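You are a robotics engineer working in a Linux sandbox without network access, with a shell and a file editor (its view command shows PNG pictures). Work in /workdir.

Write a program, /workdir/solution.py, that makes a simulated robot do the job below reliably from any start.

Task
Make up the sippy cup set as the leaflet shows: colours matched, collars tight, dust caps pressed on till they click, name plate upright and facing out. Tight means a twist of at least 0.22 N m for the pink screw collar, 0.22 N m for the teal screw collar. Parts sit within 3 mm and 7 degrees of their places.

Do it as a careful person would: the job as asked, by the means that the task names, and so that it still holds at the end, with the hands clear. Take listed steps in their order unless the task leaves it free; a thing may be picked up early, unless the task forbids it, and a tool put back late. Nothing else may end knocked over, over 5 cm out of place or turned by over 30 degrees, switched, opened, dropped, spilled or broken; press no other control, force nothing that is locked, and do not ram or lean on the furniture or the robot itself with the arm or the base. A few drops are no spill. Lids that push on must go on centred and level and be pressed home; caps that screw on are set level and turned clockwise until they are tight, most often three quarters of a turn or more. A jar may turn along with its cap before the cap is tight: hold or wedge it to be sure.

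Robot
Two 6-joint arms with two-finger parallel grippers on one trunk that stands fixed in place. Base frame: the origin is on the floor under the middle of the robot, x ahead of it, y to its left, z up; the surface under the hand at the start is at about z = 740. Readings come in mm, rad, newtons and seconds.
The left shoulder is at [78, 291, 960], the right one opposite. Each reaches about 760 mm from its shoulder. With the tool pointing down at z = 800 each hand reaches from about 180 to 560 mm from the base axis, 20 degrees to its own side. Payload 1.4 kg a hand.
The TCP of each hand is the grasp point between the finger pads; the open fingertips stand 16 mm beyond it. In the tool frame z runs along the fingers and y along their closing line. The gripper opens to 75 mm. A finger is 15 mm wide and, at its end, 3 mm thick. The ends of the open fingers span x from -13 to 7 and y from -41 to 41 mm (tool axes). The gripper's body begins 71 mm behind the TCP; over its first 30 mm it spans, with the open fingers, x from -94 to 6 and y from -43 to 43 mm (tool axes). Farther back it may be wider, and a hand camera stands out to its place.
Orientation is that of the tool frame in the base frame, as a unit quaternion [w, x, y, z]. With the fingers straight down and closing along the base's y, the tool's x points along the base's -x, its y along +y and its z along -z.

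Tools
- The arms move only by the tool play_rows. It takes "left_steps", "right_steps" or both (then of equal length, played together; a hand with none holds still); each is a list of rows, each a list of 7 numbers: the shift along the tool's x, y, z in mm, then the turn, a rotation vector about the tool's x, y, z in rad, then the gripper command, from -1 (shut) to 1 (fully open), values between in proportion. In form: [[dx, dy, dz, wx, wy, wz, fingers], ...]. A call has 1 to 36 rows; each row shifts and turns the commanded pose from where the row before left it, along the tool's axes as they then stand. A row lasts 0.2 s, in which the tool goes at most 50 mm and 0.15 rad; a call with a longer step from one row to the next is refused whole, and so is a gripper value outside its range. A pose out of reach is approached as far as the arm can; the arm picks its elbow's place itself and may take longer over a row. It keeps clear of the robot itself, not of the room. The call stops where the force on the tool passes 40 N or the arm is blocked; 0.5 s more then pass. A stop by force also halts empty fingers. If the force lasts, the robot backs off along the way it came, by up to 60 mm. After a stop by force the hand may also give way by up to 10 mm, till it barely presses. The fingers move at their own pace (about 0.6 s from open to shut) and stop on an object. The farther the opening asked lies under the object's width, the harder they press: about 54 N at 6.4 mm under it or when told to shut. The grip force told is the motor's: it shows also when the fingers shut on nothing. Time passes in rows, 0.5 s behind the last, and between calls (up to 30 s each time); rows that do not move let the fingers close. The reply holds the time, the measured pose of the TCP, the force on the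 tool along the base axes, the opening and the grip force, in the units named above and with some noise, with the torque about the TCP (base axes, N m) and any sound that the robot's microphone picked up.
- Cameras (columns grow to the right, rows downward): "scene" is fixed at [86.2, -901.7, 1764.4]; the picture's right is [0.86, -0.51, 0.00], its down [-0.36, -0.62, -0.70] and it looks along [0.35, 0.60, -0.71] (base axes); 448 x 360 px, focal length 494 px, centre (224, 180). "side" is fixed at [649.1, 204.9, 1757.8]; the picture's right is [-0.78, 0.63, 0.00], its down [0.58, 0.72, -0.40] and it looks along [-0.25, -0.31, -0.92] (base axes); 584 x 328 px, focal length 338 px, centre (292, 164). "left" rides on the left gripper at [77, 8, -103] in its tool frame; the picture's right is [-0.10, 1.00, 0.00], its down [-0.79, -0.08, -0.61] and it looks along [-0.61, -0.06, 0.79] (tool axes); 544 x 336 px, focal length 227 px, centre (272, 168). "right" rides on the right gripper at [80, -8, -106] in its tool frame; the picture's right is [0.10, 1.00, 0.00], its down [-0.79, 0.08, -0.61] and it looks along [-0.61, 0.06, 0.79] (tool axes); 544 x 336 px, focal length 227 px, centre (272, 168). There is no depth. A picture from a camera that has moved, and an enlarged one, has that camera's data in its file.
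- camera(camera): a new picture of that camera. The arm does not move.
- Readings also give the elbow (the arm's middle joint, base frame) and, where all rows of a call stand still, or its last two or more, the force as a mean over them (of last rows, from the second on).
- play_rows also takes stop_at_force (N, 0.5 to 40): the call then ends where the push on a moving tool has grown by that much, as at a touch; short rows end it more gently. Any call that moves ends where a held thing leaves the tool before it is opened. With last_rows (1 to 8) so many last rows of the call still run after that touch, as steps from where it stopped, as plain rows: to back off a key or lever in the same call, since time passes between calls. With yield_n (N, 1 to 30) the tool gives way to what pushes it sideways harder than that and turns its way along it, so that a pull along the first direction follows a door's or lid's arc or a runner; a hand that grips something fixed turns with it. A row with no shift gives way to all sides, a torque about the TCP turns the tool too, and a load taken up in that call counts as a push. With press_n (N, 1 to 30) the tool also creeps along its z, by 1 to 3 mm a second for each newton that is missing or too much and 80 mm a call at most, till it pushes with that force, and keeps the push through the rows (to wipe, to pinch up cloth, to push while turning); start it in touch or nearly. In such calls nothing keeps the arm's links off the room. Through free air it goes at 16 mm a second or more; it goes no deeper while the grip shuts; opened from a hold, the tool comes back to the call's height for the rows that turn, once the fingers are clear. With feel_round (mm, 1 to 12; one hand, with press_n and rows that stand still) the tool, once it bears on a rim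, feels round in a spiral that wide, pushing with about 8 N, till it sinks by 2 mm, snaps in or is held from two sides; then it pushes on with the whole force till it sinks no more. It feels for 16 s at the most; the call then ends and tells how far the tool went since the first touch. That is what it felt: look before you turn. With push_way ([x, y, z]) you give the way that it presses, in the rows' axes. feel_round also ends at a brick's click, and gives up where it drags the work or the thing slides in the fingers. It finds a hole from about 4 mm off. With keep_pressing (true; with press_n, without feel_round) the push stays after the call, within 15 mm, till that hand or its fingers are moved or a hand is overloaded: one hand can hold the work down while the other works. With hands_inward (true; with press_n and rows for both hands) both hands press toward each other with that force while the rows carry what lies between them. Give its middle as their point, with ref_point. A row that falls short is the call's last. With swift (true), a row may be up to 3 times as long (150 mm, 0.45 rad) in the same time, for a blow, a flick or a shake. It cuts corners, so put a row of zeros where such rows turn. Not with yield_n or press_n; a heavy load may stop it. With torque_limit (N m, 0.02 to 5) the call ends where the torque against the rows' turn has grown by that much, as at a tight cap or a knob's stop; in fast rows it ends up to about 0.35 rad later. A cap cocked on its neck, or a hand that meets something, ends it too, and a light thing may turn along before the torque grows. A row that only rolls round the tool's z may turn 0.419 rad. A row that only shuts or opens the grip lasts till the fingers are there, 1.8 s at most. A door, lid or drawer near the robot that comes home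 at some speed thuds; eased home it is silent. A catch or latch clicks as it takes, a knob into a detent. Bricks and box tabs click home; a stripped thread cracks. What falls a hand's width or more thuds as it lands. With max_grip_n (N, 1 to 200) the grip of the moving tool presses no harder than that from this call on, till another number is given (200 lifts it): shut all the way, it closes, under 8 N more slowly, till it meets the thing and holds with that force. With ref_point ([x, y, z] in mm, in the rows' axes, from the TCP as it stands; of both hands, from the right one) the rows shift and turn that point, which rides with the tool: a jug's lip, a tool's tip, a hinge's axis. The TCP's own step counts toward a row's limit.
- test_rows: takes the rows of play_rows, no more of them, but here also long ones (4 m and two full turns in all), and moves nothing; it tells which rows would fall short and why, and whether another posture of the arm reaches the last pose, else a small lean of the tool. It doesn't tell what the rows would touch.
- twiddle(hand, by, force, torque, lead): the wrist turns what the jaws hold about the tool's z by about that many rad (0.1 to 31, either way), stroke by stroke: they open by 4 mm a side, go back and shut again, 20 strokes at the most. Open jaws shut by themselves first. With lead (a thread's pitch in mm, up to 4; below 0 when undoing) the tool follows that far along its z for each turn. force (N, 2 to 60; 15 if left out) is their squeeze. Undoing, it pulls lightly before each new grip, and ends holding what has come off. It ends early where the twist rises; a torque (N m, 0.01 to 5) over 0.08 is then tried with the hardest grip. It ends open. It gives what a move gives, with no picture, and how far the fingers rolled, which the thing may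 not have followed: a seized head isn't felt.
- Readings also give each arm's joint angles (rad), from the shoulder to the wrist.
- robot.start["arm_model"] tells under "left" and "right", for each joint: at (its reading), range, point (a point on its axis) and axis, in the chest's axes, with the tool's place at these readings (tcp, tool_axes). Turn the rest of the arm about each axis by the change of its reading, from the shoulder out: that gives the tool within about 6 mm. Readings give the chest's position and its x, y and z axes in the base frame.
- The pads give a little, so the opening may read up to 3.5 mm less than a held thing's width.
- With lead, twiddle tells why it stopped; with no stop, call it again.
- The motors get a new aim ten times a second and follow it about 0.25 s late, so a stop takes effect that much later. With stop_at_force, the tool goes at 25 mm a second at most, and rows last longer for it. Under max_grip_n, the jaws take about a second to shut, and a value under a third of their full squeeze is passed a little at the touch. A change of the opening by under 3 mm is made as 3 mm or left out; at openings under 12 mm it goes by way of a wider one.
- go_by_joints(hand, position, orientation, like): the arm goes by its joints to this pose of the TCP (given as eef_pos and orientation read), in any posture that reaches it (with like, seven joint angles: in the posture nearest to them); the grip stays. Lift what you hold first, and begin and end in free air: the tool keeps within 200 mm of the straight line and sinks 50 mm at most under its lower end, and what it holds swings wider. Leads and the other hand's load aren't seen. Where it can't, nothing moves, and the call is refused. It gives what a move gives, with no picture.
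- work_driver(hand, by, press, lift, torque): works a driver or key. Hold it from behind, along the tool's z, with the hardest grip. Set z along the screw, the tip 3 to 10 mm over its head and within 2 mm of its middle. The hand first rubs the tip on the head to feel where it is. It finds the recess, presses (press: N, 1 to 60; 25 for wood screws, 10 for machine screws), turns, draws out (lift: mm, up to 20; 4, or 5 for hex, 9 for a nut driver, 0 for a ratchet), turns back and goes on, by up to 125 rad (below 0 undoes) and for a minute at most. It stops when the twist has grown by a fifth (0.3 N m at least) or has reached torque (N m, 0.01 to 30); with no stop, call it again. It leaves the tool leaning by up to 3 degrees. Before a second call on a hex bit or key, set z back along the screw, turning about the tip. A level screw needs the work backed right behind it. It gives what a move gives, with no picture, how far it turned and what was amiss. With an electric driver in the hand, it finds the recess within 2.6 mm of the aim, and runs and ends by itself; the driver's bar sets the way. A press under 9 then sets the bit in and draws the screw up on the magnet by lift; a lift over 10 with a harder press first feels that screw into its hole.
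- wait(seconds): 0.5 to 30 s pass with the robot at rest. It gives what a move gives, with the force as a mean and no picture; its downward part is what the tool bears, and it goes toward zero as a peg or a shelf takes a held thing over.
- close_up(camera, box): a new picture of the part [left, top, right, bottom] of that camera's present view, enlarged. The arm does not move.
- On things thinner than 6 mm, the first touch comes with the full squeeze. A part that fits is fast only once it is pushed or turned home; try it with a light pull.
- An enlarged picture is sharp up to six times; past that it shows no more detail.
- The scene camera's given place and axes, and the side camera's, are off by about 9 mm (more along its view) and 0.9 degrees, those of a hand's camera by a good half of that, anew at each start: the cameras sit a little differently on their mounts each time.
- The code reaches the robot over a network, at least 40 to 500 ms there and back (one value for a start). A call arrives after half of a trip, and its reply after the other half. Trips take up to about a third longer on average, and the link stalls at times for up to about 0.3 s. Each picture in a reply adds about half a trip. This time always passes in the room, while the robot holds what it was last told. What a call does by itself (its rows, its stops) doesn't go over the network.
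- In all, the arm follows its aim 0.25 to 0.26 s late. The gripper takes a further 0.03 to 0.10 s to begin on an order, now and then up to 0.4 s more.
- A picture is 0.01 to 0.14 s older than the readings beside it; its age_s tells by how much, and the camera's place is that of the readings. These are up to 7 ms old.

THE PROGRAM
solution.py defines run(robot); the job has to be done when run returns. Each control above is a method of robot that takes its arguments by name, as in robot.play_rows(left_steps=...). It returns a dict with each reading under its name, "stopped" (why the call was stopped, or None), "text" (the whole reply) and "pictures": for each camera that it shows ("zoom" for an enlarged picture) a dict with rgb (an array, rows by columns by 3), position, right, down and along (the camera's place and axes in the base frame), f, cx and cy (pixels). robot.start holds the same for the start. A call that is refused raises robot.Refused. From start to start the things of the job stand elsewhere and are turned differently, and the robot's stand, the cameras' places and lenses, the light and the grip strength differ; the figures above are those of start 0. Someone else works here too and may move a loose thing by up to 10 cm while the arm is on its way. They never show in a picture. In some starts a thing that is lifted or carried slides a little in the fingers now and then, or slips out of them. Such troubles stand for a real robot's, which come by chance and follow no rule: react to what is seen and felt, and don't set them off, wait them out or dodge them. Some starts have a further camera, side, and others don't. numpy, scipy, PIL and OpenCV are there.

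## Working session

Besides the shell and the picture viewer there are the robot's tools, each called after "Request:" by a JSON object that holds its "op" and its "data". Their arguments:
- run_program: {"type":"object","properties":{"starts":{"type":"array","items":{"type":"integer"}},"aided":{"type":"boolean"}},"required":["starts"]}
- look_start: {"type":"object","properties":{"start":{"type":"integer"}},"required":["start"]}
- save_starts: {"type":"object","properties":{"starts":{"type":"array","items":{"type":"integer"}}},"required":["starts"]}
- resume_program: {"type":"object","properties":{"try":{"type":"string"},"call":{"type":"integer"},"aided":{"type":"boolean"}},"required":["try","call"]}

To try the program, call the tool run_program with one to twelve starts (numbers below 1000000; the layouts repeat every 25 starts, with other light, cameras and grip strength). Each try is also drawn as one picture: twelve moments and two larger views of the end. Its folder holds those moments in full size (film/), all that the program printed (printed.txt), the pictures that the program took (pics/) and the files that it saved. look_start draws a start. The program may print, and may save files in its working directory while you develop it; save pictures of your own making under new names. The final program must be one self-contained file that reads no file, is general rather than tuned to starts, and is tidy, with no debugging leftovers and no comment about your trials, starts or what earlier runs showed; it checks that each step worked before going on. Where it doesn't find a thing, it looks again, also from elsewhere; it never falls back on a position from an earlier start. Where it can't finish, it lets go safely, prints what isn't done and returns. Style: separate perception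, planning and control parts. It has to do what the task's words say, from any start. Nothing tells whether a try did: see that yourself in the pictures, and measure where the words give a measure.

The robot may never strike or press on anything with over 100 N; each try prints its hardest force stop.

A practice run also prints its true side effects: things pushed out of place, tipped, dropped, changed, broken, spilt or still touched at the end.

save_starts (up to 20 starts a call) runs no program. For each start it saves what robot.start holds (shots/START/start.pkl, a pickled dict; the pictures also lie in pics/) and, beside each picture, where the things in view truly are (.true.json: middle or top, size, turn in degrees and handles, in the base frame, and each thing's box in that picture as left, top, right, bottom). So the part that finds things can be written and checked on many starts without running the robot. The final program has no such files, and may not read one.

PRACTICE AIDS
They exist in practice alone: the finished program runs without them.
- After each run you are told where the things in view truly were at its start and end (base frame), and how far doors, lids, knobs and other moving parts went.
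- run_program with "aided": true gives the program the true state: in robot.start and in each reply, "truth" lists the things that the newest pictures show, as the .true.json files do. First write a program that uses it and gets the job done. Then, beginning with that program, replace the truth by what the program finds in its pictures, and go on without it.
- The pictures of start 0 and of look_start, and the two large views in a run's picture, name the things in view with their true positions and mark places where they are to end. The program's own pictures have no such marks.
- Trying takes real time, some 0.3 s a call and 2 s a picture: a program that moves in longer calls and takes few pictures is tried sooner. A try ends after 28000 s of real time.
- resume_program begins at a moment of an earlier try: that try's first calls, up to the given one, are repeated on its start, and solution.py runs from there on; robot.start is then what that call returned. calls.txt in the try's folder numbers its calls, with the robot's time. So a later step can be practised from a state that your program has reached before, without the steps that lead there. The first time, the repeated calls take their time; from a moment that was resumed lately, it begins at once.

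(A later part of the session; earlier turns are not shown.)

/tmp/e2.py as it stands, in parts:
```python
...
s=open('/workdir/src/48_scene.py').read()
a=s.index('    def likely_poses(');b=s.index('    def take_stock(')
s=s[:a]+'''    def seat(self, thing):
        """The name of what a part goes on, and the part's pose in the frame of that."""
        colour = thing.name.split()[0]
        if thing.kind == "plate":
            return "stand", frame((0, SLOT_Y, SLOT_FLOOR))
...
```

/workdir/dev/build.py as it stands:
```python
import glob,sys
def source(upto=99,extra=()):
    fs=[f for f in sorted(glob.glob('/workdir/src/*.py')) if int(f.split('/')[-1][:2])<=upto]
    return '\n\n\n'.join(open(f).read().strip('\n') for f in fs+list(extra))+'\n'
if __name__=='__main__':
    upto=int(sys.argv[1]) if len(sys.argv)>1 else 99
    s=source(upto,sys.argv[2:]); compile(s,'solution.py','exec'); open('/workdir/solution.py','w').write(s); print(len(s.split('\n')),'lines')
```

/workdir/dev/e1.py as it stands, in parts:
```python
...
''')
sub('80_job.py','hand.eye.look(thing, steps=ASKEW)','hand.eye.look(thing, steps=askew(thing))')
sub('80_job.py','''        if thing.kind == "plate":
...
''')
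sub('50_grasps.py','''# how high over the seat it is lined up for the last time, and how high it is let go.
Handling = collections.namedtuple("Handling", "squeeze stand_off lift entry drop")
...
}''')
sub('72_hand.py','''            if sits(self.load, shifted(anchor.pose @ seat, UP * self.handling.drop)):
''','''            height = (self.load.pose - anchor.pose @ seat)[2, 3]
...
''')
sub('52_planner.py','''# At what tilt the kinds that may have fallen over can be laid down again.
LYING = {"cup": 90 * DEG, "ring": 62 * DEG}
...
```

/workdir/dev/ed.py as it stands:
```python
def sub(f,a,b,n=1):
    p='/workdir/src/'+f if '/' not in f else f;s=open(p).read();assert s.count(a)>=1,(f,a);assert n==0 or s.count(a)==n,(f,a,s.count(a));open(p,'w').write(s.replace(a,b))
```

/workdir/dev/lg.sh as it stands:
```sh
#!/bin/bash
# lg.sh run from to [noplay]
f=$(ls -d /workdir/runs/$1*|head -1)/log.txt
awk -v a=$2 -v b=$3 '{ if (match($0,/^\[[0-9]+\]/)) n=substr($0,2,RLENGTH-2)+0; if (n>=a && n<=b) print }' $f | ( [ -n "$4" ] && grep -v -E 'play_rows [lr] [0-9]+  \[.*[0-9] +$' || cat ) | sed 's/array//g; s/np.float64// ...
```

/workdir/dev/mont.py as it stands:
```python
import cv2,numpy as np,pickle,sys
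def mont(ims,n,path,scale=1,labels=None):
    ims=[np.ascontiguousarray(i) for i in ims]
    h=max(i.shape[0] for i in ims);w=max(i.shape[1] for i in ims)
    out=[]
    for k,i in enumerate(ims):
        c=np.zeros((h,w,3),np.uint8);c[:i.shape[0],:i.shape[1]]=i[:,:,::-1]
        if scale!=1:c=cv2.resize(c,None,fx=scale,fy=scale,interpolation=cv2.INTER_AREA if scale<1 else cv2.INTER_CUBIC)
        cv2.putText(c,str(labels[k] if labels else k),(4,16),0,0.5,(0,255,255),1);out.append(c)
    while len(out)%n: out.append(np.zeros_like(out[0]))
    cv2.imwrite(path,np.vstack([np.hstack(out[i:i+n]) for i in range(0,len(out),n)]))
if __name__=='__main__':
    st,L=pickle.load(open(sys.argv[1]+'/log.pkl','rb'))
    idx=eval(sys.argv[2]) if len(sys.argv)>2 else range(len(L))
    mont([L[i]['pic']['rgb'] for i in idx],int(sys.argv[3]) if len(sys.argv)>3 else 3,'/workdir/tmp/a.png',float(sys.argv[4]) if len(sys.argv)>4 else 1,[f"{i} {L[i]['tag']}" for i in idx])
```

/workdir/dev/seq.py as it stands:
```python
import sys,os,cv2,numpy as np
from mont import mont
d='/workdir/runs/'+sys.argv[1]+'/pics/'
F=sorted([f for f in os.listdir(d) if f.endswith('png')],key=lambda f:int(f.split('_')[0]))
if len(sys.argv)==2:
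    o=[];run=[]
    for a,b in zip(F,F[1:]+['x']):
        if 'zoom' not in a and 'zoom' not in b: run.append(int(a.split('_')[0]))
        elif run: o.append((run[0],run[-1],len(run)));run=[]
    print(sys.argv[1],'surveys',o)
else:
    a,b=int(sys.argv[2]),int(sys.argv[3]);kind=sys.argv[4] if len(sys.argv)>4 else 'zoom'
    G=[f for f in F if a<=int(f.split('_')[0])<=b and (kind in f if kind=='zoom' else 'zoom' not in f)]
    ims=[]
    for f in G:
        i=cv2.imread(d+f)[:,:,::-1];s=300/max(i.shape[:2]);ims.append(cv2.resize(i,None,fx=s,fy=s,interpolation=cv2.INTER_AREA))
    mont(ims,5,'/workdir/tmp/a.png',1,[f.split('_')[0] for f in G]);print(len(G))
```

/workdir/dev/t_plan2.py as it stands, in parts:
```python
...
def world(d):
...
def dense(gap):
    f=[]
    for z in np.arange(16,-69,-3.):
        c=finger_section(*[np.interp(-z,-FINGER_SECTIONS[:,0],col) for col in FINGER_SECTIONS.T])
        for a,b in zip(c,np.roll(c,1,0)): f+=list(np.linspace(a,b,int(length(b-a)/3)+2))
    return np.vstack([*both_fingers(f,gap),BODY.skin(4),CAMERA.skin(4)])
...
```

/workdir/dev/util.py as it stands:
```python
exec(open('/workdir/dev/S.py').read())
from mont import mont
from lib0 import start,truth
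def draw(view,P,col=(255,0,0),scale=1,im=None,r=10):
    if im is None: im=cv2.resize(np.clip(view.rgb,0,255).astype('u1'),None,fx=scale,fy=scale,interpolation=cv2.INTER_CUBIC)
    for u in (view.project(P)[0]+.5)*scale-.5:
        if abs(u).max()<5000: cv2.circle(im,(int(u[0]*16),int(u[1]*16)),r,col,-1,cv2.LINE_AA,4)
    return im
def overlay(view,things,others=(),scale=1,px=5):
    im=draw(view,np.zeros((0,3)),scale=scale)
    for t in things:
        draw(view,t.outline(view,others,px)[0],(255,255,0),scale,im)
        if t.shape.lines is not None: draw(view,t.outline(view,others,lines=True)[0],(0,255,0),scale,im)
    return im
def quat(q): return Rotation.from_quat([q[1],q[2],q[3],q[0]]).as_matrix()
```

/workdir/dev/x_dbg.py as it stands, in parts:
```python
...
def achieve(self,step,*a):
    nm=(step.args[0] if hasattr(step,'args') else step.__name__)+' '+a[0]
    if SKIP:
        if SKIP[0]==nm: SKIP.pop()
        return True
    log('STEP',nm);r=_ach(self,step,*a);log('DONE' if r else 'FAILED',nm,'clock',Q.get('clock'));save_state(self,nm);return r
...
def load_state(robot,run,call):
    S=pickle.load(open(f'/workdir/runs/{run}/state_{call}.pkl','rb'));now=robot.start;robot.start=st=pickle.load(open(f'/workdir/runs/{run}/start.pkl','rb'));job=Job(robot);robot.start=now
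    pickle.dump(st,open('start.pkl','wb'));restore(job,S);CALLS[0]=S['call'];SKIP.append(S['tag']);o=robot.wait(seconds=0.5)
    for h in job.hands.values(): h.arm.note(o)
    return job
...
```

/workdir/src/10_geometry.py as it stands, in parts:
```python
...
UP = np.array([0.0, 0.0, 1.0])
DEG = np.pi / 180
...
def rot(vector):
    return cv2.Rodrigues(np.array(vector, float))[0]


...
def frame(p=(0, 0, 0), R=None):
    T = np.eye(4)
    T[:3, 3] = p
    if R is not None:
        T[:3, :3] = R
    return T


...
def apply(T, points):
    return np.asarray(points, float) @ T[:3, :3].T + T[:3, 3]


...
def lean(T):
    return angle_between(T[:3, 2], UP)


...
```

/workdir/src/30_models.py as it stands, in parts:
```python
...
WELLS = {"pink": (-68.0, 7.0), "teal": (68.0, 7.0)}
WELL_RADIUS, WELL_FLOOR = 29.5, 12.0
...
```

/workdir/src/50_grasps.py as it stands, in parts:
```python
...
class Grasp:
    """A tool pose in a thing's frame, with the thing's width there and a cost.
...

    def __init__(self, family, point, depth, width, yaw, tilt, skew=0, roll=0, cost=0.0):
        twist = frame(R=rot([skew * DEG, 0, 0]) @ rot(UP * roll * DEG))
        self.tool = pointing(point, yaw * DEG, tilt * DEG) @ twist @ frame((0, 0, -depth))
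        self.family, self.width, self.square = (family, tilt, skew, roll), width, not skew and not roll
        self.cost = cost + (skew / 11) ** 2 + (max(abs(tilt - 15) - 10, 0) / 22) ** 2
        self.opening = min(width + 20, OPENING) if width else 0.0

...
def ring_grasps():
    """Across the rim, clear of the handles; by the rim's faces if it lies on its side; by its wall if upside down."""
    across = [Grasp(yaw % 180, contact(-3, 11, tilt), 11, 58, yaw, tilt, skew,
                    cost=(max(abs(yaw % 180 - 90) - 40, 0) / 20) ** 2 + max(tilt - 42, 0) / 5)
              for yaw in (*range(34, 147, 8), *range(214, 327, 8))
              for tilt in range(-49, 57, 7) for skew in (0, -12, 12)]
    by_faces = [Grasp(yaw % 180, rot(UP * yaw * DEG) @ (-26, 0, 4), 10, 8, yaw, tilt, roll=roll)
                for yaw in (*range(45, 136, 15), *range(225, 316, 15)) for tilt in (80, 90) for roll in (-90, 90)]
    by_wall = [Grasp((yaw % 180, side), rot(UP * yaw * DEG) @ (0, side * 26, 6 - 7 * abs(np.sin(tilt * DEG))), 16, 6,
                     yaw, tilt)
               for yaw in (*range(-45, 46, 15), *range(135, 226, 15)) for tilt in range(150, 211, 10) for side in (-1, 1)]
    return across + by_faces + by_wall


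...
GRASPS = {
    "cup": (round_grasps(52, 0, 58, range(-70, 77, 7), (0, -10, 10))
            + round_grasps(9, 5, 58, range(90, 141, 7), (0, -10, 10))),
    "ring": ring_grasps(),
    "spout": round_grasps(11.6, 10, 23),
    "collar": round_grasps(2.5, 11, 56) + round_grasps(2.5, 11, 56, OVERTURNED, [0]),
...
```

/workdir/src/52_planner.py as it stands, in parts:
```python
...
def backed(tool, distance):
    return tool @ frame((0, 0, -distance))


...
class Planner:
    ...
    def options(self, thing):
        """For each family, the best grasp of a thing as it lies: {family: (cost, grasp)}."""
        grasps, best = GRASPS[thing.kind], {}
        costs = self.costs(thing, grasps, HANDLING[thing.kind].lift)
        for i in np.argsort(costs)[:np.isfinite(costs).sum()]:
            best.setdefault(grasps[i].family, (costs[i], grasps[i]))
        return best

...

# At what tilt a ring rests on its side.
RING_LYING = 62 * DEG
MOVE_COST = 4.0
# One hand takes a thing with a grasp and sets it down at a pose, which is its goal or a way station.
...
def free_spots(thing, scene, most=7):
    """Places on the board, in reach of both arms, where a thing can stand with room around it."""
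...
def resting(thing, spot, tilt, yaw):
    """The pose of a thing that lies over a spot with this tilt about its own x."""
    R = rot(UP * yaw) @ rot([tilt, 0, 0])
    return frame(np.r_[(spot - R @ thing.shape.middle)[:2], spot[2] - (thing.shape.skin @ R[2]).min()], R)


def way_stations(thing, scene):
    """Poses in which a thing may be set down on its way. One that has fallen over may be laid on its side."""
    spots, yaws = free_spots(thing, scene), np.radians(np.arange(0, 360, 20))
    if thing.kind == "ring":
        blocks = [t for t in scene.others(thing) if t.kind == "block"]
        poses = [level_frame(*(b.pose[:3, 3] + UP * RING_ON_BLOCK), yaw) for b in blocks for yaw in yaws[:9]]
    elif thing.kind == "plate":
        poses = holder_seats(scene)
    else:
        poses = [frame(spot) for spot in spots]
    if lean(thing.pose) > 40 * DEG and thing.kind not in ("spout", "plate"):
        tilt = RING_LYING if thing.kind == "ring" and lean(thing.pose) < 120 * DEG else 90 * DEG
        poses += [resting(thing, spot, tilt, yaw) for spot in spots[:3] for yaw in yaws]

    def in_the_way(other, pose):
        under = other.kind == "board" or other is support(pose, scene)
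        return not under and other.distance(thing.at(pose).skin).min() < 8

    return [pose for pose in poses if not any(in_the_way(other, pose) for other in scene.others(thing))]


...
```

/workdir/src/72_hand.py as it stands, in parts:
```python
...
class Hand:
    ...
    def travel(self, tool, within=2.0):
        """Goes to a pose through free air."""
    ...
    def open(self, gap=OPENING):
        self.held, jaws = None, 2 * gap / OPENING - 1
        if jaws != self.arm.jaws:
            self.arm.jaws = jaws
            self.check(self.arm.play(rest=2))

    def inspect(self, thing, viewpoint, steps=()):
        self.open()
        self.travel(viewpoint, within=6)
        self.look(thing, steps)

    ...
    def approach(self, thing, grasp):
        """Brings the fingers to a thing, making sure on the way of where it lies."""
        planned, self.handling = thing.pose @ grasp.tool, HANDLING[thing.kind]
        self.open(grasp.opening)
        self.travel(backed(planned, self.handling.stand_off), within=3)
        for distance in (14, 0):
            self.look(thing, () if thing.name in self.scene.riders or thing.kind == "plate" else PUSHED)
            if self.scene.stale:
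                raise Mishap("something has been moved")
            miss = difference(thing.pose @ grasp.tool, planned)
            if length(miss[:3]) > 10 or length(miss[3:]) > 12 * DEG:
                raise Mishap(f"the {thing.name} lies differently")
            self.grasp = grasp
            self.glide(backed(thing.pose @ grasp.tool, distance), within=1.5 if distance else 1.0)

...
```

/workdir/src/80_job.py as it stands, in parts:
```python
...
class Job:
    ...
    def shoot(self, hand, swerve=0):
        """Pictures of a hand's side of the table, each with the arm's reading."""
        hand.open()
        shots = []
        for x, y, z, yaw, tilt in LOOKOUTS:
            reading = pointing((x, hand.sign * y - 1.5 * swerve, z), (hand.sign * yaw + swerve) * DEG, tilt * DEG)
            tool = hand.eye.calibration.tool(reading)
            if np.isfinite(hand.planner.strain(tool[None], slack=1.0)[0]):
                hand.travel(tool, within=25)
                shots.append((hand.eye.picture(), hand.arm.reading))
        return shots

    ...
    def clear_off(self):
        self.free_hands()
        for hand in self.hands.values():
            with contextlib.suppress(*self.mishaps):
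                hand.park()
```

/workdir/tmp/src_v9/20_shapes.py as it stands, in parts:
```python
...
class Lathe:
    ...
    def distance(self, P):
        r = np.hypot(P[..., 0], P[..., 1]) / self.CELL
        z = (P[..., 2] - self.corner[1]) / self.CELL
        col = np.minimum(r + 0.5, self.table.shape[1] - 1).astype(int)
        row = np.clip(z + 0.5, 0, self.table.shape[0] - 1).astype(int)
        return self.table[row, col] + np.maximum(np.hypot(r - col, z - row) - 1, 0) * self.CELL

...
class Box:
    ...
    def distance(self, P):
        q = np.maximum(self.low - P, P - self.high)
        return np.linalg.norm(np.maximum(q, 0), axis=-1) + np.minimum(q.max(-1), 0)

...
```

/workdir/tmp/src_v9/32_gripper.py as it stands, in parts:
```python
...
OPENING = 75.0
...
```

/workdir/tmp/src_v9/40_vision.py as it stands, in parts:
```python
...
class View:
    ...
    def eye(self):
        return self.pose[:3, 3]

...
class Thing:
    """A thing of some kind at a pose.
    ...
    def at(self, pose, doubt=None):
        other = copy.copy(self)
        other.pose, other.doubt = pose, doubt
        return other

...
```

```bash
cd /workdir && ls runs/030_start197/state*; sed -n 166,170p runs/030_start183/calls.txt | cut -c1-150; cat > dev/x_7.py <<'E'
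def main(robot):
    job=load_state(robot,'030_start183',168);SKIP.clear();job.scene.stale=True
    print(job.achieve(functools.partial(job.place,'ring'),'pink',3));job.clear_off()
E
python3 dev/build.py 99 dev/x_dbg.py dev/x_7.py
```

```text
runs/030_start197/state_1040.pkl
runs/030_start197/state_1044.pkl
runs/030_start197/state_127.pkl
runs/030_start197/state_169.pkl
runs/030_start197/state_270.pkl
runs/030_start197/state_426.pkl
runs/030_start197/state_637.pkl
runs/030_start197/state_703.pkl
runs/030_start197/state_76.pkl
runs/030_start197/state_902.pkl
runs/030_start197/state_925.pkl
runs/030_start197/state_971.pkl
166 269.9 s play_rows
167 270.2 s camera
168 270.6 s close_up
169 278.1 s play_rows
170 281.0 s play_rows
2720 lines
```

Request:
{"op": "resume_program", "data": {"try": "030_start183", "call": 168}}

```text
start 183: the program ran to its end; ended at 776 s after 268 calls; force stops 0; side effects: none; picture: runs/031_start183/film.png
truly, at the start (base frame, mm): bamboo gift stand middle [478.0, -361.0, 762.0], turned 91.0 degrees; pink sippy cup middle [404.0, -154.0, 804.0], turned -88.0 degrees; pink handle ring middle [277.0, 231.0, 770.0], turned 122.0 degrees; drinking spout middle [417.0, 155.0, 767.0], turned -7.0 degrees; teal sippy cup middle [443.0, -75.0, 804.0], turned -90.0 degrees; teal handle ring middle [323.0, -11.0, 779.0], turned -90.0 degrees; drinking spout middle [484.0, 241.0, 758.0], turned -33.0 degrees; name plate middle [315.0, -435.0, 772.0], turned -90.0 degrees; pink screw collar middle [499.0, -178.0, 759.0], turned 149.0 degrees; pink dust cap middle [421.0, 15.0, 766.0], turned -79.0 degrees; teal screw collar middle [323.0, -220.0, 759.0], turned 90.0 degrees; teal dust cap middle [328.0, -334.0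, 766.0], turned 132.0 degrees; wooden block middle [323.0, -11.0, 776.0], turned -90.0 degrees; wooden block middle [323.0, 137.0, 776.0], turned -90.0 degrees; black kit board middle [385.0, -165.0, 751.0], turned -90.0 degrees
truly, at the end (base frame, mm): bamboo gift stand middle [478.0, -361.0, 762.0], turned 91.0 degrees; pink sippy cup middle [472.0, -429.0, 816.0], turned -133.0 degrees; pink handle ring middle [473.0, -429.0, 829.0], turned -88.0 degrees; drinking spout middle [417.0, 155.0, 767.0], turned -7.0 degrees; teal sippy cup middle [468.0, -293.0, 816.0], turned -129.0 degrees; teal handle ring middle [469.0, -294.0, 829.0], turned -88.0 degrees; drinking spout middle [484.0, 241.0, 758.0], turned -33.0 degrees; name plate middle [315.0, -435.0, 772.0], turned -90.0 degrees; pink screw collar middle [499.0, -178.0, 759.0], turned 149.0 degrees; pink dust cap middle [420.0, 15.0, 766.0], turned -79.0 degrees; teal screw collar middle [323.0, -220.0, 759.0], turned 90.0 degrees; teal dust cap middle [328.0, -334.0, 766.0], turned 132.0 degrees; wooden block middle [323.0, 137.0, 776.0], turned -90.0 degrees; black kit board middle [385.0, -165.0, 751.0], turned -90.0 degrees; towel basket middle [585.0, 440.0, 775.0], turned -90.0 degrees
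Taking stock: the pink ring cannot be set down as it is held.
Taking stock: the pink ring cannot be set down as it is held.
True
```

```bash
cd /workdir && W=190 dev/lg.sh 031_start183 190 450 noplay | grep -v "> travel\|> line_up" | cut -c1-170 | head -90; dev/py seq.py 031_start183 1 400
```

```text
[195] find pink ring [255.7 330.7 749 ] 179 was [265.3 227.7 789.4]
[196] > approach 'left' 'pink ring' 150 1 160 0 0 [255.7 330.7 749 ] 179
[200] look l dtool [-2 1.2 -2.2] | pink ring 0.52 [-0.3 -0.1 0.2 -0.6 1.2 0.4] [255.4 330.5 749.2]
[205] look l dtool [0.2 -0.3 0.3] | pink ring 0.54 [-0 -0.1 0.1 -0.3 0.1 0.5] [255.3 330.5 749.3]
[212] l 3 {'max_grip_n': 18} [240 330.4 761.9] F [-2.5 -1.2 3.2] M [0.1 -0.07 0.04] gap 5.8 17.2 
[215] look l dtool [0.1 0 0.6] | held 0.52 [-3.4 1 -0.5 4.9 0.2 -11.4]
[215] > set_down 'board' [379.1 -136.2 777.9]
[215] ! set_down the pink ring cannot be set down as it is held
[215] MISHAP the pink ring cannot be set down as it is held
[216] > set_down 'block 1' [312.8 132.2 798 ]
[216] ! set_down the pink ring cannot be set down as it is held
[216] > set_down 'block 1' [312.8 132.2 798 ]
[216] ! set_down the pink ring cannot be set down as it is held
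[216] > set_down 'board' [255.3 330.5 749.3]
[220] look l dtool [0 -0.5 0.1] | held 0.54 [0 -0.1 0.1 -0.3 -0.3 0.1]
[220] > lower 27  'miss' [0  0.1 -5.3 -0.2 -0.3 0.2]
[224] look l dtool [-0 -0.1 0 ] | held 0.53 [0.1 0.1 -0.2 0.1 0.2 -0 ]
[224] > lower 4.0 7 'miss' [-0.2 -0.6 -22.6 0.1 -0  0.2]
[233] look l dtool [-0 0.1 -0 ] | held 0.46 [0.1 -0 -0 0.2 0.2 0.2]
[233] sits pink ring True [0.1 0.6 0 -0.2 -0.2 -0.2]
[233] > withdraw left
[237] look l dtool [-0.1 -0.5 -2 ] | pink ring 0.56 [-0 -0.1 0.5 -0.5 -0 -0.1] [255.3 330.4 749.8]
[237] > withdraw -
[237] > withdraw -
[237] > survey 
[264] > approach 'left' 'pink ring' 150 1 160 0 0 [256  332  748.6] 179
[269] look l dtool [-0.5 1.2 -1 ] | pink ring 0.5 [-0.2 -0.7 0.5 -0.6 1.3 0.1] [255.8 331.4 749.2]
[273] look l dtool [0.3 -0.6 0.5] | pink ring 0.53 [0 -0.3 0.2 -0.3 0.1 0.5] [255.9 331.1 749.3]
[275] l 3 {'max_grip_n': 18} [240.4 330.6 762.4] F [0.7 0.5 -0.1] M [0.04 -0.07 0.0] gap 5.9 16.7 
[278] look l dtool [0.1 -0.4 0.3] | held 0.55 [-1.9 0.4 0 2.7 0.3 -5 ]
[278] > set_down 'board' [379.1 -136.2 777.9]
[278] ! set_down the pink ring cannot be set down as it is held
[278] MISHAP the pink ring cannot be set down as it is held
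[279] > set_down 'board' [429.1 -106.2 777.9]
[283] look l dtool [-2.1 3.8 2.7] | held 0.57 [0.2 0.1 0.2 0.1 -0.1 0.4]
[290] look l dtool [-0.1 0.2 -0.4] | held 0.53 [0.1 0 -0.1 0 0 0.1]
[290] > lower 27  'miss' [0.6 -0.6 -4.2 -0.1 -0.1 -0 ]
[294] look l dtool [0.4 -0 0 ] | held 0.54 [-0 -0 0 -0 0.1 0.1]
[294] > lower 4.0 7 'miss' [0.3 0.2 -23.1 -0.3 -0.3 -0.1]
[304] look l dtool [-1.5 -1.2 0.2] | held 0.51 [0.1 0 -0.1 0.1 -0.1 0.2]
[304] sits pink ring True [-2 -1.1 0 -0 -0.2 -0.5]
[304] > withdraw left
[308] look l FAIL dtool [-1.3 -0.9 -0.6] | pink ring 0.13 [0 0 0 0 0 0.] [429.1 -106.2 777.9]
[308] > withdraw -
[308] > withdraw -
[308] > survey 
[334] find pink ring [419.3 68 775 ] 59 was [429.1 -106.2 777.9]
[335] > approach 'left' 'pink ring' 60 80 0 -90 [419.3 68  775 ] 59
[340] look l dtool [-0 1.5 -0.9] | pink ring 0.44 [-0.7 0.1 0.7 -0.7 -2 0.6] [418.6 68.1 775.7]
[345] look l dtool [-1.4 -1.1 -0.7] | pink ring 0.47 [-0.2 -0.3 0 1.5 -0 0.6] [418.4 67.9 775.7]
[348] l 3 {'max_grip_n': 18} [435.7 94.9 803.4] F [-1.2 0 1.5] M [0.06 0.01 0.02] gap 8.5 31.7 
[352] look l dtool [0.5 1 -0.1] | held 0.57 [1.2 1.6 1.4 -5.2 -0.4 -0.2]
[352] > set_down 'board' [344.8 -131.7 773.6]
[356] look l dtool [0.8 1.5 -1.4] | held 0.54 [0.1 0.1 -0.2 -0.1 -0.2 -0 ]
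[359] look l dtool [0.3 0.2 -0.4] | held 0.53 [-0 0 -0 -0 0.1 0 ]
[359] > lower 27  'miss' [-0.1 -0.9 -4.1 -0.2 -0.1 0.1]
[363] look l dtool [-0.2 -0.4 0.2] | held 0.52 [0 -0 -0 -0 0 0.1]
[363] > lower 4.0 7 'miss' [-0.5 -0.1 -24  0.2 -0.1 -0.1]
[373] look l dtool [0.1 0.2 0.1] | held 0.59 [-0.7 0.1 -0.5 0 2.5 0.2]
[373] sits pink ring True [1.6 0.3 0 -1.5 1.7 -1.1]
[373] > withdraw left
[378] look l dtool [-1.3 -0.8 -0.7] | pink ring 0.44 [-1 2 1.5 -3 -3.4 -0.4] [343.8 -129.7 775.1]
[379] > approach 'right' 'pink ring' 114 35 0 0 [343.8 -129.7 775.1] 58
[383] look r dtool [0.3 -0.7 -0.2] | pink ring 0.56 [0.5 -0.4 -0.7 0.5 1 -0.3] [344.3 -130.1 774.3]
[387] look r dtool [0.3 0.9 0.4] | pink ring 0.54 [-0.2 0 0.2 -0.1 0.1 -0.1] [344.1 -130.1 774.5]
[389] r 3 {'max_grip_n': 18} [358.7 -132.7 784.5] F [-3.4 0.1 1.6] M [-0.03 -0.04 0.04] gap 57.1 14.6 
[392] look r dtool [0.3 -0.9 -0.4] | held 0.52 [0.8 0 0.5 0.7 1.1 0.7]
[392] > set_down 'pink cup' [462.4 -434.2 847.5]
[396] look r dtool [0.3 0.9 0 ] | pink cup 0.56 [-0.2 -0.3 0.1 0 0.1 0 ] [461.8 -435.4 761.1] | stand 0.61 [-0.4 -1 -0.1] | held 0.49 [0 -0 0.1 0 0.1 0.2]
[404] look r dtool [-0.5 -1.2 -0.4] | pink cup 0.52 [-0.1 -0.5 0.1 -0 0.1 0 ] [461.8 -434.8 761.1] | stand 0.6 [0 0.8 -0 ] | held 0.5 [0 0 -0 0 -0 0.]
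[409] look r dtool [-0.4 -0.2 0 ] | pink cup 0.54 [-0.1 -0.4 0.1 0 0.1 0 ] [461.8 -434.8 761.1] | stand 0.62 [-0 0.1 -0 ] | held 0.49 [-0 -0 0 -0.1 0 0 ]
[409] > lower 27  'miss' [-0.4 1  -5.1 0.1 0.1 -0 ]
[415] look r dtool [0.4 0.7 -0.1] | pink cup 0.53 [-0.1 -0.4 0.1 -0 0.1 0 ] [461.7 -435.1 761.1] | stand 0.62 [-0.1 -0.4 -0 ] | held 0.5 [-0 0 0 0 0 -0.1]
[421] look r dtool [0.2 0 -0.1] | pink cup 0.5 [-0.1 -0.4 0.1 -0 0.1 0 ] [461.7 -435.3 761.1] | stand 0.62 [0 -0.1 0 ] | held 0.51 [0 0 -0 0 0 0.]
[421] > lower 4.0 7 'miss' [-0.2 -0.5 -22.3 -0  -0.2 -0.1]
[431] look r dtool [-0.3 -0.7 0.6] | pink cup 0.64 [-0.1 -0.3 0.1 0 0.1 0 ] [461.6 -435.1 761.1] | stand 0.6 [-0 0.1 -0 ] | held 0.4 [-0.1 0 0.2 0 0.2 -0 ]
[431] sits pink ring True [0.8 0.3 0 -0 0 0.1]
[431] > withdraw right
[435] look r dtool [-0.3 0.8 -0.1] | pink ring 0.45 [0.5 -0.1 0.2 0.2 -1.2 0.5] [462.1 -435.3 847.8] | stand 0.59 [0 -0.4 0 ]
[435] sits pink ring True [0.4 -0.1 0.3 0.2 -1.1 0.5]
[435] DONE ring pink clock 770.6
[435] > withdraw -
[435] > withdraw -
[436] T 509.8806948661804 cpu 112.122860871
20
```

```bash
cd /workdir && ls runs/031_start183/pics | grep png | tr '\n' ' ' | cut -c1-1500; W=190 dev/lg.sh 031_start183 303 316 | cut -c1-170; cat dev/mont.py
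```

```text
196_zoom.png 200_left.png 203_left.png 205_left.png 207_left.png 209_left.png 212_left.png 215_right.png 217_right.png 219_right.png 222_right.png 224_right.png 226_right.png 231_left.png 232_zoom.png 236_left.png 237_zoom.png 247_left.png 248_zoom.png 252_left.png 253_zoom.png 256_left.png 257_zoom.png 266_left.png 267_zoom.png 270_left.png 271_zoom.png 274_left.png 276_left.png 279_left.png 281_left.png 283_left.png 285_left.png 288_right.png 290_right.png 293_right.png 295_right.png 297_right.png 299_right.png 305_left.png 306_zoom.png 309_left.png 310_zoom.png 314_left.png 315_zoom.png 320_left.png 321_zoom.png 327_left.png 328_zoom.png 331_left.png 332_zoom.png 342_left.png 343_zoom.png 346_left.png 347_zoom.png 350_left.png 352_left.png 354_left.png 357_left.png 359_left.png 361_left.png 364_right.png 366_right.png 368_right.png 370_right.png 373_right.png 375_right.png 381_left.png 382_zoom.png 386_left.png 387_zoom.png 393_left.png 394_zoom.png 397_left.png 398_zoom.png 401_left.png 402_zoom.png 405_left.png 406_zoom.png 415_left.png 416_zoom.png 420_left.png 421_zoom.png 426_right.png 427_zoom.png 430_right.png 431_zoom.png 435_right.png 436_zoom.png 439_right.png 440_zoom.png 447_right.png 448_zoom.png 452_right.png 453_zoom.png 459_right.png 460_zoom.png 465_right.png 466_zoom.png 475_right.png 476_zoom.png 479_right.png 480_zoom.png 
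[304] look l dtool [-1.5 -1.2 0.2] | held 0.51 [0.1 0 -0.1 0.1 -0.1 0.2]
[304] sits pink ring True [-2 -1.1 0 -0 -0.2 -0.5]
[304] > withdraw left
[305] l 2 [458 -93.8 797.9] F [-0.4 0.3 1.5] M [0.01 0.09 0.03] gap 25.7 0.1 
[306] l 5 [458.8 -44.6 802.6] F [2.2 -2 -4.3] M [0.01 0.09 0.07] gap 25.7 0.3 
[308] look l FAIL dtool [-1.3 -0.9 -0.6] | pink ring 0.13 [0 0 0 0 0 0.] [429.1 -106.2 777.9]
[308] > withdraw -
[308] > withdraw -
[308] > survey 
[309] l 2 [463.3 -47.6 822.9] F [-1.9 2.6 10.7] M [0.9 0.37 0.11] gap 74.2 0.1 
[309] > travel 'left' [292.7 243.5 982.8]
[310] l 27 [306.8 251 981 ] F [0.3 -0.5 -2.5] M [0.0 -0.06 -0.05] gap 75.1 0.1 
[311] > travel 'left' [292.1 431.4 983.7]
[312] l 9 [303.5 428 984.3] F [-3.5 -2.4 -1.5] M [-0.04 -0.04 0.07] gap 75.1 0.1 
[313] > travel 'left' [288.6 58.3 981.8]
[314] l 17 [306.9 72.3 978.6] F [-4.4 4.1 -2.2] M [-0.03 0.02 -0.02] gap 75.1 0.0 
[315] > travel 'left' [426.1 244  981.7]
[316] l 11 [437.2 247.8 970.3] F [4 -0.6 2.3] M [-0.01 0.07 0.05] gap 75.1 0.0 
import cv2,numpy as np,pickle,sys
def mont(ims,n,path,scale=1,labels=None):
    ims=[np.ascontiguousarray(i) for i in ims]
    h=max(i.shape[0] for i in ims);w=max(i.shape[1] for i in ims)
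    out=[]
    for k,i in enumerate(ims):
        c=np.zeros((h,w,3),np.uint8);c[:i.shape[0],:i.shape[1]]=i[:,:,::-1]
        if scale!=1:c=cv2.resize(c,None,fx=scale,fy=scale,interpolation=cv2.INTER_AREA if scale<1 else cv2.INTER_CUBIC)
        cv2.putText(c,str(labels[k] if labels else k),(4,16),0,0.5,(0,255,255),1);out.append(c)
    while len(out)%n: out.append(np.zeros_like(out[0]))
    cv2.imwrite(path,np.vstack([np.hstack(out[i:i+n]) for i in range(0,len(out),n)]))
if __name__=='__main__':
    st,L=pickle.load(open(sys.argv[1]+'/log.pkl','rb'))
    idx=eval(sys.argv[2]) if len(sys.argv)>2 else range(len(L))
    mont([L[i]['pic']['rgb'] for i in idx],int(sys.argv[3]) if len(sys.argv)>3 else 3,'/workdir/tmp/a.png',float(sys.argv[4]) if len(sys.argv)>4 else 1,[f"{i} {L[i]['tag']}" for i in idx])
```

```bash
cd /workdir && dev/py -c "
from mont import *
F=['320_left','342_left','346_left','350_left','354_left','381_left']
mont([cv2.imread('/workdir/runs/031_start183/pics/%s.png'%f)[:,:,::-1] for f in F],3,'/workdir/tmp/a.png',1,F)"
```

```text
(no output)
```

View /workdir/tmp/a.png

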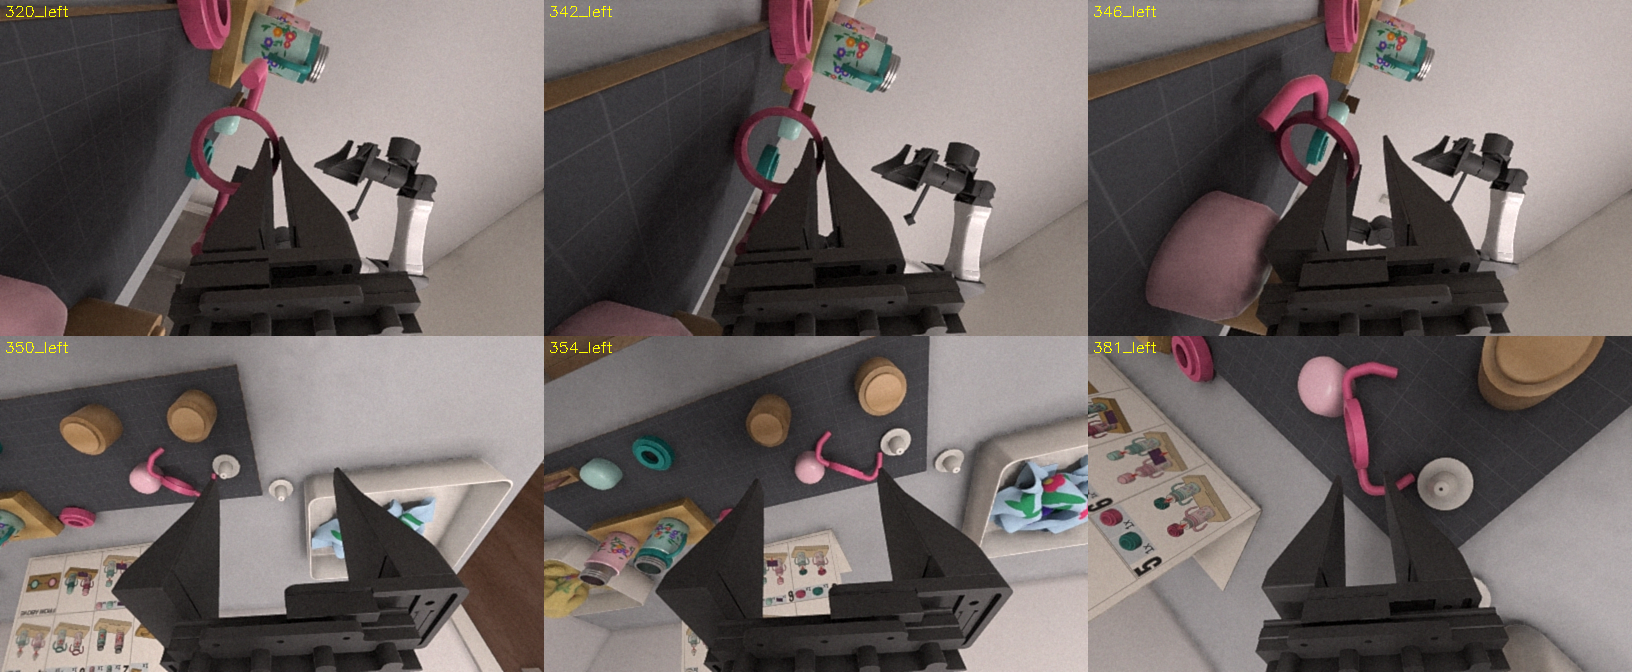

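```bash
cd /workdir && cat > dev/e2.py <<'E'
from ed import sub
sub('50_grasps.py','''    def __init__(self, family, point, depth, width, yaw, tilt, skew=0, roll=0, cost=0.0):''','''    def __init__(self, family, point, depth, width, yaw, tilt, skew=0, roll=0, cost=0.0, spare=20):''')
sub('50_grasps.py','min(width + 20, OPENING)','min(width + spare, OPENING)')
sub('50_grasps.py','''                     yaw, tilt)
               for yaw in (*range(-45, 46, 15), *range(135, 226, 15)) for tilt in range(150, 211, 10) for side in (-1, 1)]
''','''                     yaw, tilt, spare=36)
               for yaw in (*range(-45, 46, 15), *range(135, 226, 15))
               for tilt in range(150, 211, 10) for side in (-1, 1)]
''')
sub('52_planner.py','''# At what tilt a ring rests on its side.
RING_LYING = 62 * DEG
''','''# At what tilt a ring rests on its side, and from what tilt it still topples into that rest.
RING_LYING, RING_TOPPLING = 62 * DEG, 100 * DEG
''')
sub('52_planner.py','''        tilt = RING_LYING if thing.kind == "ring" and lean(thing.pose) < 120 * DEG else 90 * DEG
''','''        tilt = np.pi / 2 if thing.kind != "ring" else RING_LYING if lean(thing.pose) < 120 * DEG else RING_TOPPLING
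''')
sub('72_hand.py','''    def inspect(self, thing, viewpoint, steps=()):
        self.open()
        self.travel(viewpoint, within=6)
''','''    def reach(self, tool, gap, within):
        """Goes to a pose with empty fingers. They open no wider until they are there."""
        self.open(min(gap, (self.arm.jaws + 1) / 2 * OPENING))
        self.travel(tool, within)
        self.open(gap)

    def inspect(self, thing, viewpoint, steps=()):
        self.reach(viewpoint, OPENING, within=6)
''')
sub('72_hand.py','''        self.open(grasp.opening)
        self.travel(backed(planned, self.handling.stand_off), within=3)
''','''        self.reach(backed(planned, self.handling.stand_off), grasp.opening, within=3)
''')
sub('72_hand.py','if jaws != self.arm.jaws:','if not np.isclose(jaws, self.arm.jaws):')
sub('80_job.py','''        hand.open()
        shots = []
''','''        shots = []
''')
sub('80_job.py','hand.travel(tool, within=25)','hand.reach(tool, OPENING, within=25)')
E
dev/py e2.py; python3 dev/build.py 99 dev/x_dbg.py dev/x_7.py
```

```text
2724 lines
```

Request:
{"op": "resume_program", "data": {"try": "030_start183", "call": 168}}

```text
start 183: the program ran to its end; ended at 488 s after 80 calls; force stops 0; side effects: none; picture: runs/032_start183/film.png
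truly, at the start (base frame, mm): bamboo gift stand middle [478.0, -361.0, 762.0], turned 91.0 degrees; pink sippy cup middle [404.0, -154.0, 804.0], turned -88.0 degrees; pink handle ring middle [277.0, 231.0, 770.0], turned 122.0 degrees; drinking spout middle [417.0, 155.0, 767.0], turned -7.0 degrees; teal sippy cup middle [443.0, -75.0, 804.0], turned -90.0 degrees; teal handle ring middle [323.0, -11.0, 779.0], turned -90.0 degrees; drinking spout middle [484.0, 241.0, 758.0], turned -33.0 degrees; name plate middle [315.0, -435.0, 772.0], turned -90.0 degrees; pink screw collar middle [499.0, -178.0, 759.0], turned 149.0 degrees; pink dust cap middle [421.0, 15.0, 766.0], turned -79.0 degrees; teal screw collar middle [323.0, -220.0, 759.0], turned 90.0 degrees; teal dust cap middle [328.0, -334.0, 766.0], turned 132.0 degrees; wooden block middle [323.0, -11.0, 776.0], turned -90.0 degrees; wooden block middle [323.0, 137.0, 776.0], turned -90.0 degrees; black kit board middle [385.0, -165.0, 751.0], turned -90.0 degrees
truly, at the end (base frame, mm): bamboo gift stand middle [478.0, -361.0, 762.0], turned 91.0 degrees; pink sippy cup middle [472.0, -429.0, 816.0], turned -133.0 degrees; pink handle ring middle [266.0, 335.0, 767.0], turned 64.0 degrees; drinking spout middle [417.0, 155.0, 767.0], turned -7.0 degrees; teal sippy cup middle [468.0, -293.0, 816.0], turned -129.0 degrees; teal handle ring middle [469.0, -294.0, 829.0], turned -88.0 degrees; drinking spout middle [484.0, 241.0, 758.0], turned -33.0 degrees; name plate middle [315.0, -435.0, 772.0], turned -90.0 degrees; pink screw collar middle [499.0, -178.0, 759.0], turned 149.0 degrees; pink dust cap middle [421.0, 15.0, 766.0], turned -79.0 degrees; teal screw collar middle [323.0, -220.0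, 759.0], turned 90.0 degrees; teal dust cap middle [328.0, -334.0, 766.0], turned 132.0 degrees; wooden block middle [323.0, 137.0, 776.0], turned -90.0 degrees; black kit board middle [385.0, -165.0, 751.0], turned -90.0 degrees; towel basket middle [585.0, 440.0, 775.0], turned -90.0 degrees
Taking stock: no hand can bring the pink ring to its place.
Taking stock: no hand can bring the pink ring to its place.
Taking stock: no hand can bring the pink ring to its place.
False
```

```bash
cd /workdir && cat > dev/t_u8.py <<'E'
from t_plan2 import *
n,sc,PL=world('/workdir/runs/030_start183');S=sc.things['stand'].pose
def goal(nm): return S@frame((*WELLS[nm[:4]],WELL_FLOOR+{'cup':0,'ring':86.5}[sc.things[nm].kind]))
for o in ['teal cup','pink cup','teal ring']: sc.things[o].pose=goal(o)
t=sc.things['pink ring'];t.pose=resting(t,np.r_[255,331,740.],np.pi,64*DEG)
def wall(spare,yaws=range(-45,46,15)):
    return [Grasp((yaw % 180, side), rot(UP * yaw * DEG) @ (0, side * 26, 6 - 7 * abs(np.sin(tilt * DEG))), 16, 6,yaw, tilt, spare=spare) for yaw in (*yaws,*[y+180 for y in yaws]) for tilt in range(150, 211, 10) for side in (-1, 1)]
z=Thing('r','ring',np.eye(4))
for spare in(20,28,36):
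    print(spare,[(g.family[0],g.family[1],round(z.distance(apply(g.tool,dense(g.opening))).min())) for g in wall(spare)[:98] if g.family[0][1]==1 and z.distance(apply(g.tool,dense(g.opening))).min()>2.5])
spots=free_spots(t,sc)
for spare in(20,36):
  GRASPS['ring']=wall(spare);O=PL['left'].options(t);print(spare,'pick',{k[:2]:round(v[0]-v[1].cost,1) for k,v in O.items()})
  for tilt in(90,100,107):
    R=[]
    for spot in spots[:3]:
        for yaw in range(0,360,20):
            P=PL['left'].options(t.at(resting(t,spot,tilt*DEG,yaw*DEG)));R+=[(round(P[f][0]-P[f][1].cost,1),f[:2],yaw) for f in P if f in O]
    print('  ',tilt,len(R),sorted(R)[:6])
E
dev/py t_u8.py
```

```text
20 [((135, 1), 170, 4), ((135, 1), 180, 6), ((135, 1), 190, 8), ((135, 1), 200, 6), ((150, 1), 170, 4), ((150, 1), 180, 6), ((150, 1), 190, 8), ((150, 1), 200, 8), ((150, 1), 210, 6), ((165, 1), 170, 4), ((165, 1), 180, 6), ((165, 1), 190, 8), ((165, 1), 200, 8), ((165, 1), 210, 3), ((0, 1), 190, 7), ((0, 1), 200, 8), ((0, 1), 210, 4), ((15, 1), 190, 3), ((15, 1), 200, 8), ((15, 1), 210, 4), ((30, 1), 170, 4), ((30, 1), 180, 5), ((30, 1), 190, 5), ((30, 1), 200, 8), ((30, 1), 210, 7), ((45, 1), 200, 7), ((45, 1), 210, 7)]
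28 [((135, 1), 160, 3), ((135, 1), 170, 6), ((135, 1), 180, 8), ((135, 1), 190, 11), ((135, 1), 200, 9), ((135, 1), 210, 6), ((150, 1), 160, 3), ((150, 1), 170, 6), ((150, 1), 180, 8), ((150, 1), 190, 11), ((150, 1), 200, 11), ((150, 1), 210, 9), ((165, 1), 170, 5), ((165, 1), 180, 8), ((165, 1), 190, 11), ((165, 1), 200, 11), ((165, 1), 210, 3), ((0, 1), 190, 4), ((0, 1), 200, 11), ((0, 1), 210, 4), ((15, 1), 190, 3), ((15, 1), 200, 11), ((15, 1), 210, 3), ((30, 1), 160, 3), ((30, 1), 170, 6), ((30, 1), 180, 8), ((30, 1), 190, 9), ((30, 1), 200, 11), ((30, 1), 210, 7), ((45, 1), 180, 3), ((45, 1), 190, 6), ((45, 1), 200, 10), ((45, 1), 210, 10)]
36 [((135, 1), 160, 4), ((135, 1), 170, 7), ((135, 1), 180, 10), ((135, 1), 190, 13), ((135, 1), 200, 13), ((135, 1), 210, 10), ((150, 1), 160, 4), ((150, 1), 170, 7), ((150, 1), 180, 10), ((150, 1), 190, 13), ((150, 1), 200, 13), ((150, 1), 210, 12), ((165, 1), 180, 5), ((165, 1), 190, 9), ((165, 1), 200, 13), ((165, 1), 210, 5), ((0, 1), 190, 4), ((0, 1), 200, 13), ((0, 1), 210, 4), ((15, 1), 160, 3), ((15, 1), 180, 3), ((15, 1), 190, 5), ((15, 1), 200, 13), ((15, 1), 210, 3), ((30, 1), 160, 4), ((30, 1), 170, 7), ((30, 1), 180, 10), ((30, 1), 190, 13), ((30, 1), 200, 11), ((30, 1), 210, 4), ((45, 1), 160, 4), ((45, 1), 170, 6), ((45, 1), 180, 7), ((45, 1), 190, 10), ((45, 1), 200, 13), ((45, 1), 210, 12)]
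20 pick {((150, 1), 160): np.float64(1.5), ((165, 1), 160): np.float64(1.5), ((150, -1), 160): np.float64(1.5), ((15, -1), 160): np.float64(1.6), ((30, -1), 160): np.float64(1.7), ((30, 1), 160): np.float64(1.8), ((45, -1), 160): np.float64(1.8), ((135, 1), 160): np.float64(2.7), ((165, 1), 170): np.float64(1.7), ((15, -1), 170): np.float64(1.7), ((30, -1), 170): np.float64(1.8), ((150, -1), 170): np.float64(1.8), ((45, -1), 170): np.float64(1.8), ((135, 1), 170): np.float64(2.5), ((150, 1), 170): np.float64(2.6), ((15, -1), 180): np.float64(1.9), ((165, 1), 180): np.float64(1.9), ((150, -1), 180): np.float64(2.0), ((135, 1), 180): np.float64(2.3), ((150, 1), 180): np.float64(2.3), ((135, 1), 190): np.float64(2.0), ((15, -1), 190): np.float64(2.1), ((150, 1), 190): np.float64(2.1), ((150, -1), 190): np.float64(2.1), ((0, -1), 190): np.float64(2.2), ((165, -1), 190): np.float64(2.3), ((165, 1), 190): np.float64(2.3), ((135, -1), 190): np.float64(3.5), ((135, 1), 200): np.float64(1.8), ((150, 1), 200): np.float64(2.3), ((0, -1), 200): np.float64(2.5), ((150, -1), 200): np.float64(2.6), ((165, -1), 200): np.float64(2.7), ((165, 1), 200): np.float64(4.3), ((165, -1), 210): np.float64(3.2), ((150, 1), 210): np.float64(3.4), ((150, -1), 210): np.float64(5.1)}
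   90 2 [(np.float64(8.8), ((150, 1), 160), 340), (np.float64(12.4), ((150, -1), 210), 340)]
   100 54 [(np.float64(0.6), ((135, 1), 160), 340), (np.float64(0.8), ((135, 1), 160), 0), (np.float64(0.8), ((135, 1), 160), 340), (np.float64(0.9), ((150, 1), 160), 340), (np.float64(1.1), ((150, 1), 160), 0), (np.float64(1.4), ((150, -1), 210), 340)]
   107 170 [(np.float64(0.6), ((150, -1), 210), 340), (np.float64(0.7), ((135, 1), 160), 340), (np.float64(0.7), ((135, 1), 170), 0), (np.float64(0.7), ((150, -1), 210), 340), (np.float64(0.7), ((165, -1), 210), 340), (np.float64(0.8), ((135, 1), 160), 340)]
36 pick {((150, 1), 160): np.float64(1.5), ((165, -1), 160): np.float64(1.5), ((150, -1), 160): np.float64(1.5), ((135, -1), 160): np.float64(1.6), ((15, 1), 160): np.float64(1.7), ((30, -1), 160): np.float64(1.7), ((30, 1), 160): np.float64(1.8), ((45, -1), 160): np.float64(1.8), ((45, 1), 160): np.float64(1.9), ((135, 1), 160): np.float64(2.7), ((165, 1), 170): np.float64(1.7), ((165, -1), 170): np.float64(1.7), ((15, -1), 170): np.float64(1.7), ((30, -1), 170): np.float64(1.8), ((150, -1), 170): np.float64(1.8), ((45, -1), 170): np.float64(1.8), ((135, -1), 170): np.float64(1.8), ((135, 1), 170): np.float64(2.5), ((150, 1), 170): np.float64(2.6), ((15, -1), 180): np.float64(1.9), ((165, 1), 180): np.float64(1.9), ((165, -1), 180): np.float64(2.0), ((150, -1), 180): np.float64(2.0), ((135, -1), 180): np.float64(2.2), ((135, 1), 180): np.float64(2.3), ((150, 1), 180): np.float64(2.3), ((135, 1), 190): np.float64(2.0), ((15, -1), 190): np.float64(2.1), ((150, 1), 190): np.float64(2.1), ((150, -1), 190): np.float64(2.1), ((0, -1), 190): np.float64(2.2), ((165, -1), 190): np.float64(2.3), ((165, 1), 190): np.float64(2.3), ((135, -1), 190): np.float64(3.5), ((135, 1), 200): np.float64(1.8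), ((150, 1), 200): np.float64(2.3), ((0, -1), 200): np.float64(2.5), ((150, -1), 200): np.float64(2.6), ((165, -1), 200): np.float64(2.7), ((165, 1), 200): np.float64(4.3), ((135, 1), 210): np.float64(1.8), ((165, -1), 210): np.float64(3.2), ((150, 1), 210): np.float64(3.4), ((150, -1), 210): np.float64(5.1)}
   90 1 [(np.float64(8.8), ((150, 1), 160), 340)]
   100 44 [(np.float64(0.6), ((135, 1), 160), 340), (np.float64(0.8), ((135, 1), 160), 0), (np.float64(0.8), ((135, 1), 160), 340), (np.float64(0.9), ((150, 1), 160), 340), (np.float64(1.4), ((150, -1), 210), 340), (np.float64(1.5), ((150, 1), 160), 0)]
   107 150 [(np.float64(0.6), ((150, -1), 210), 340), (np.float64(0.7), ((135, 1), 160), 340), (np.float64(0.7), ((135, 1), 170), 0), (np.float64(0.7), ((150, -1), 210), 340), (np.float64(0.8), ((135, 1), 160), 340), (np.float64(0.9), ((135, 1), 160), 0)]
```

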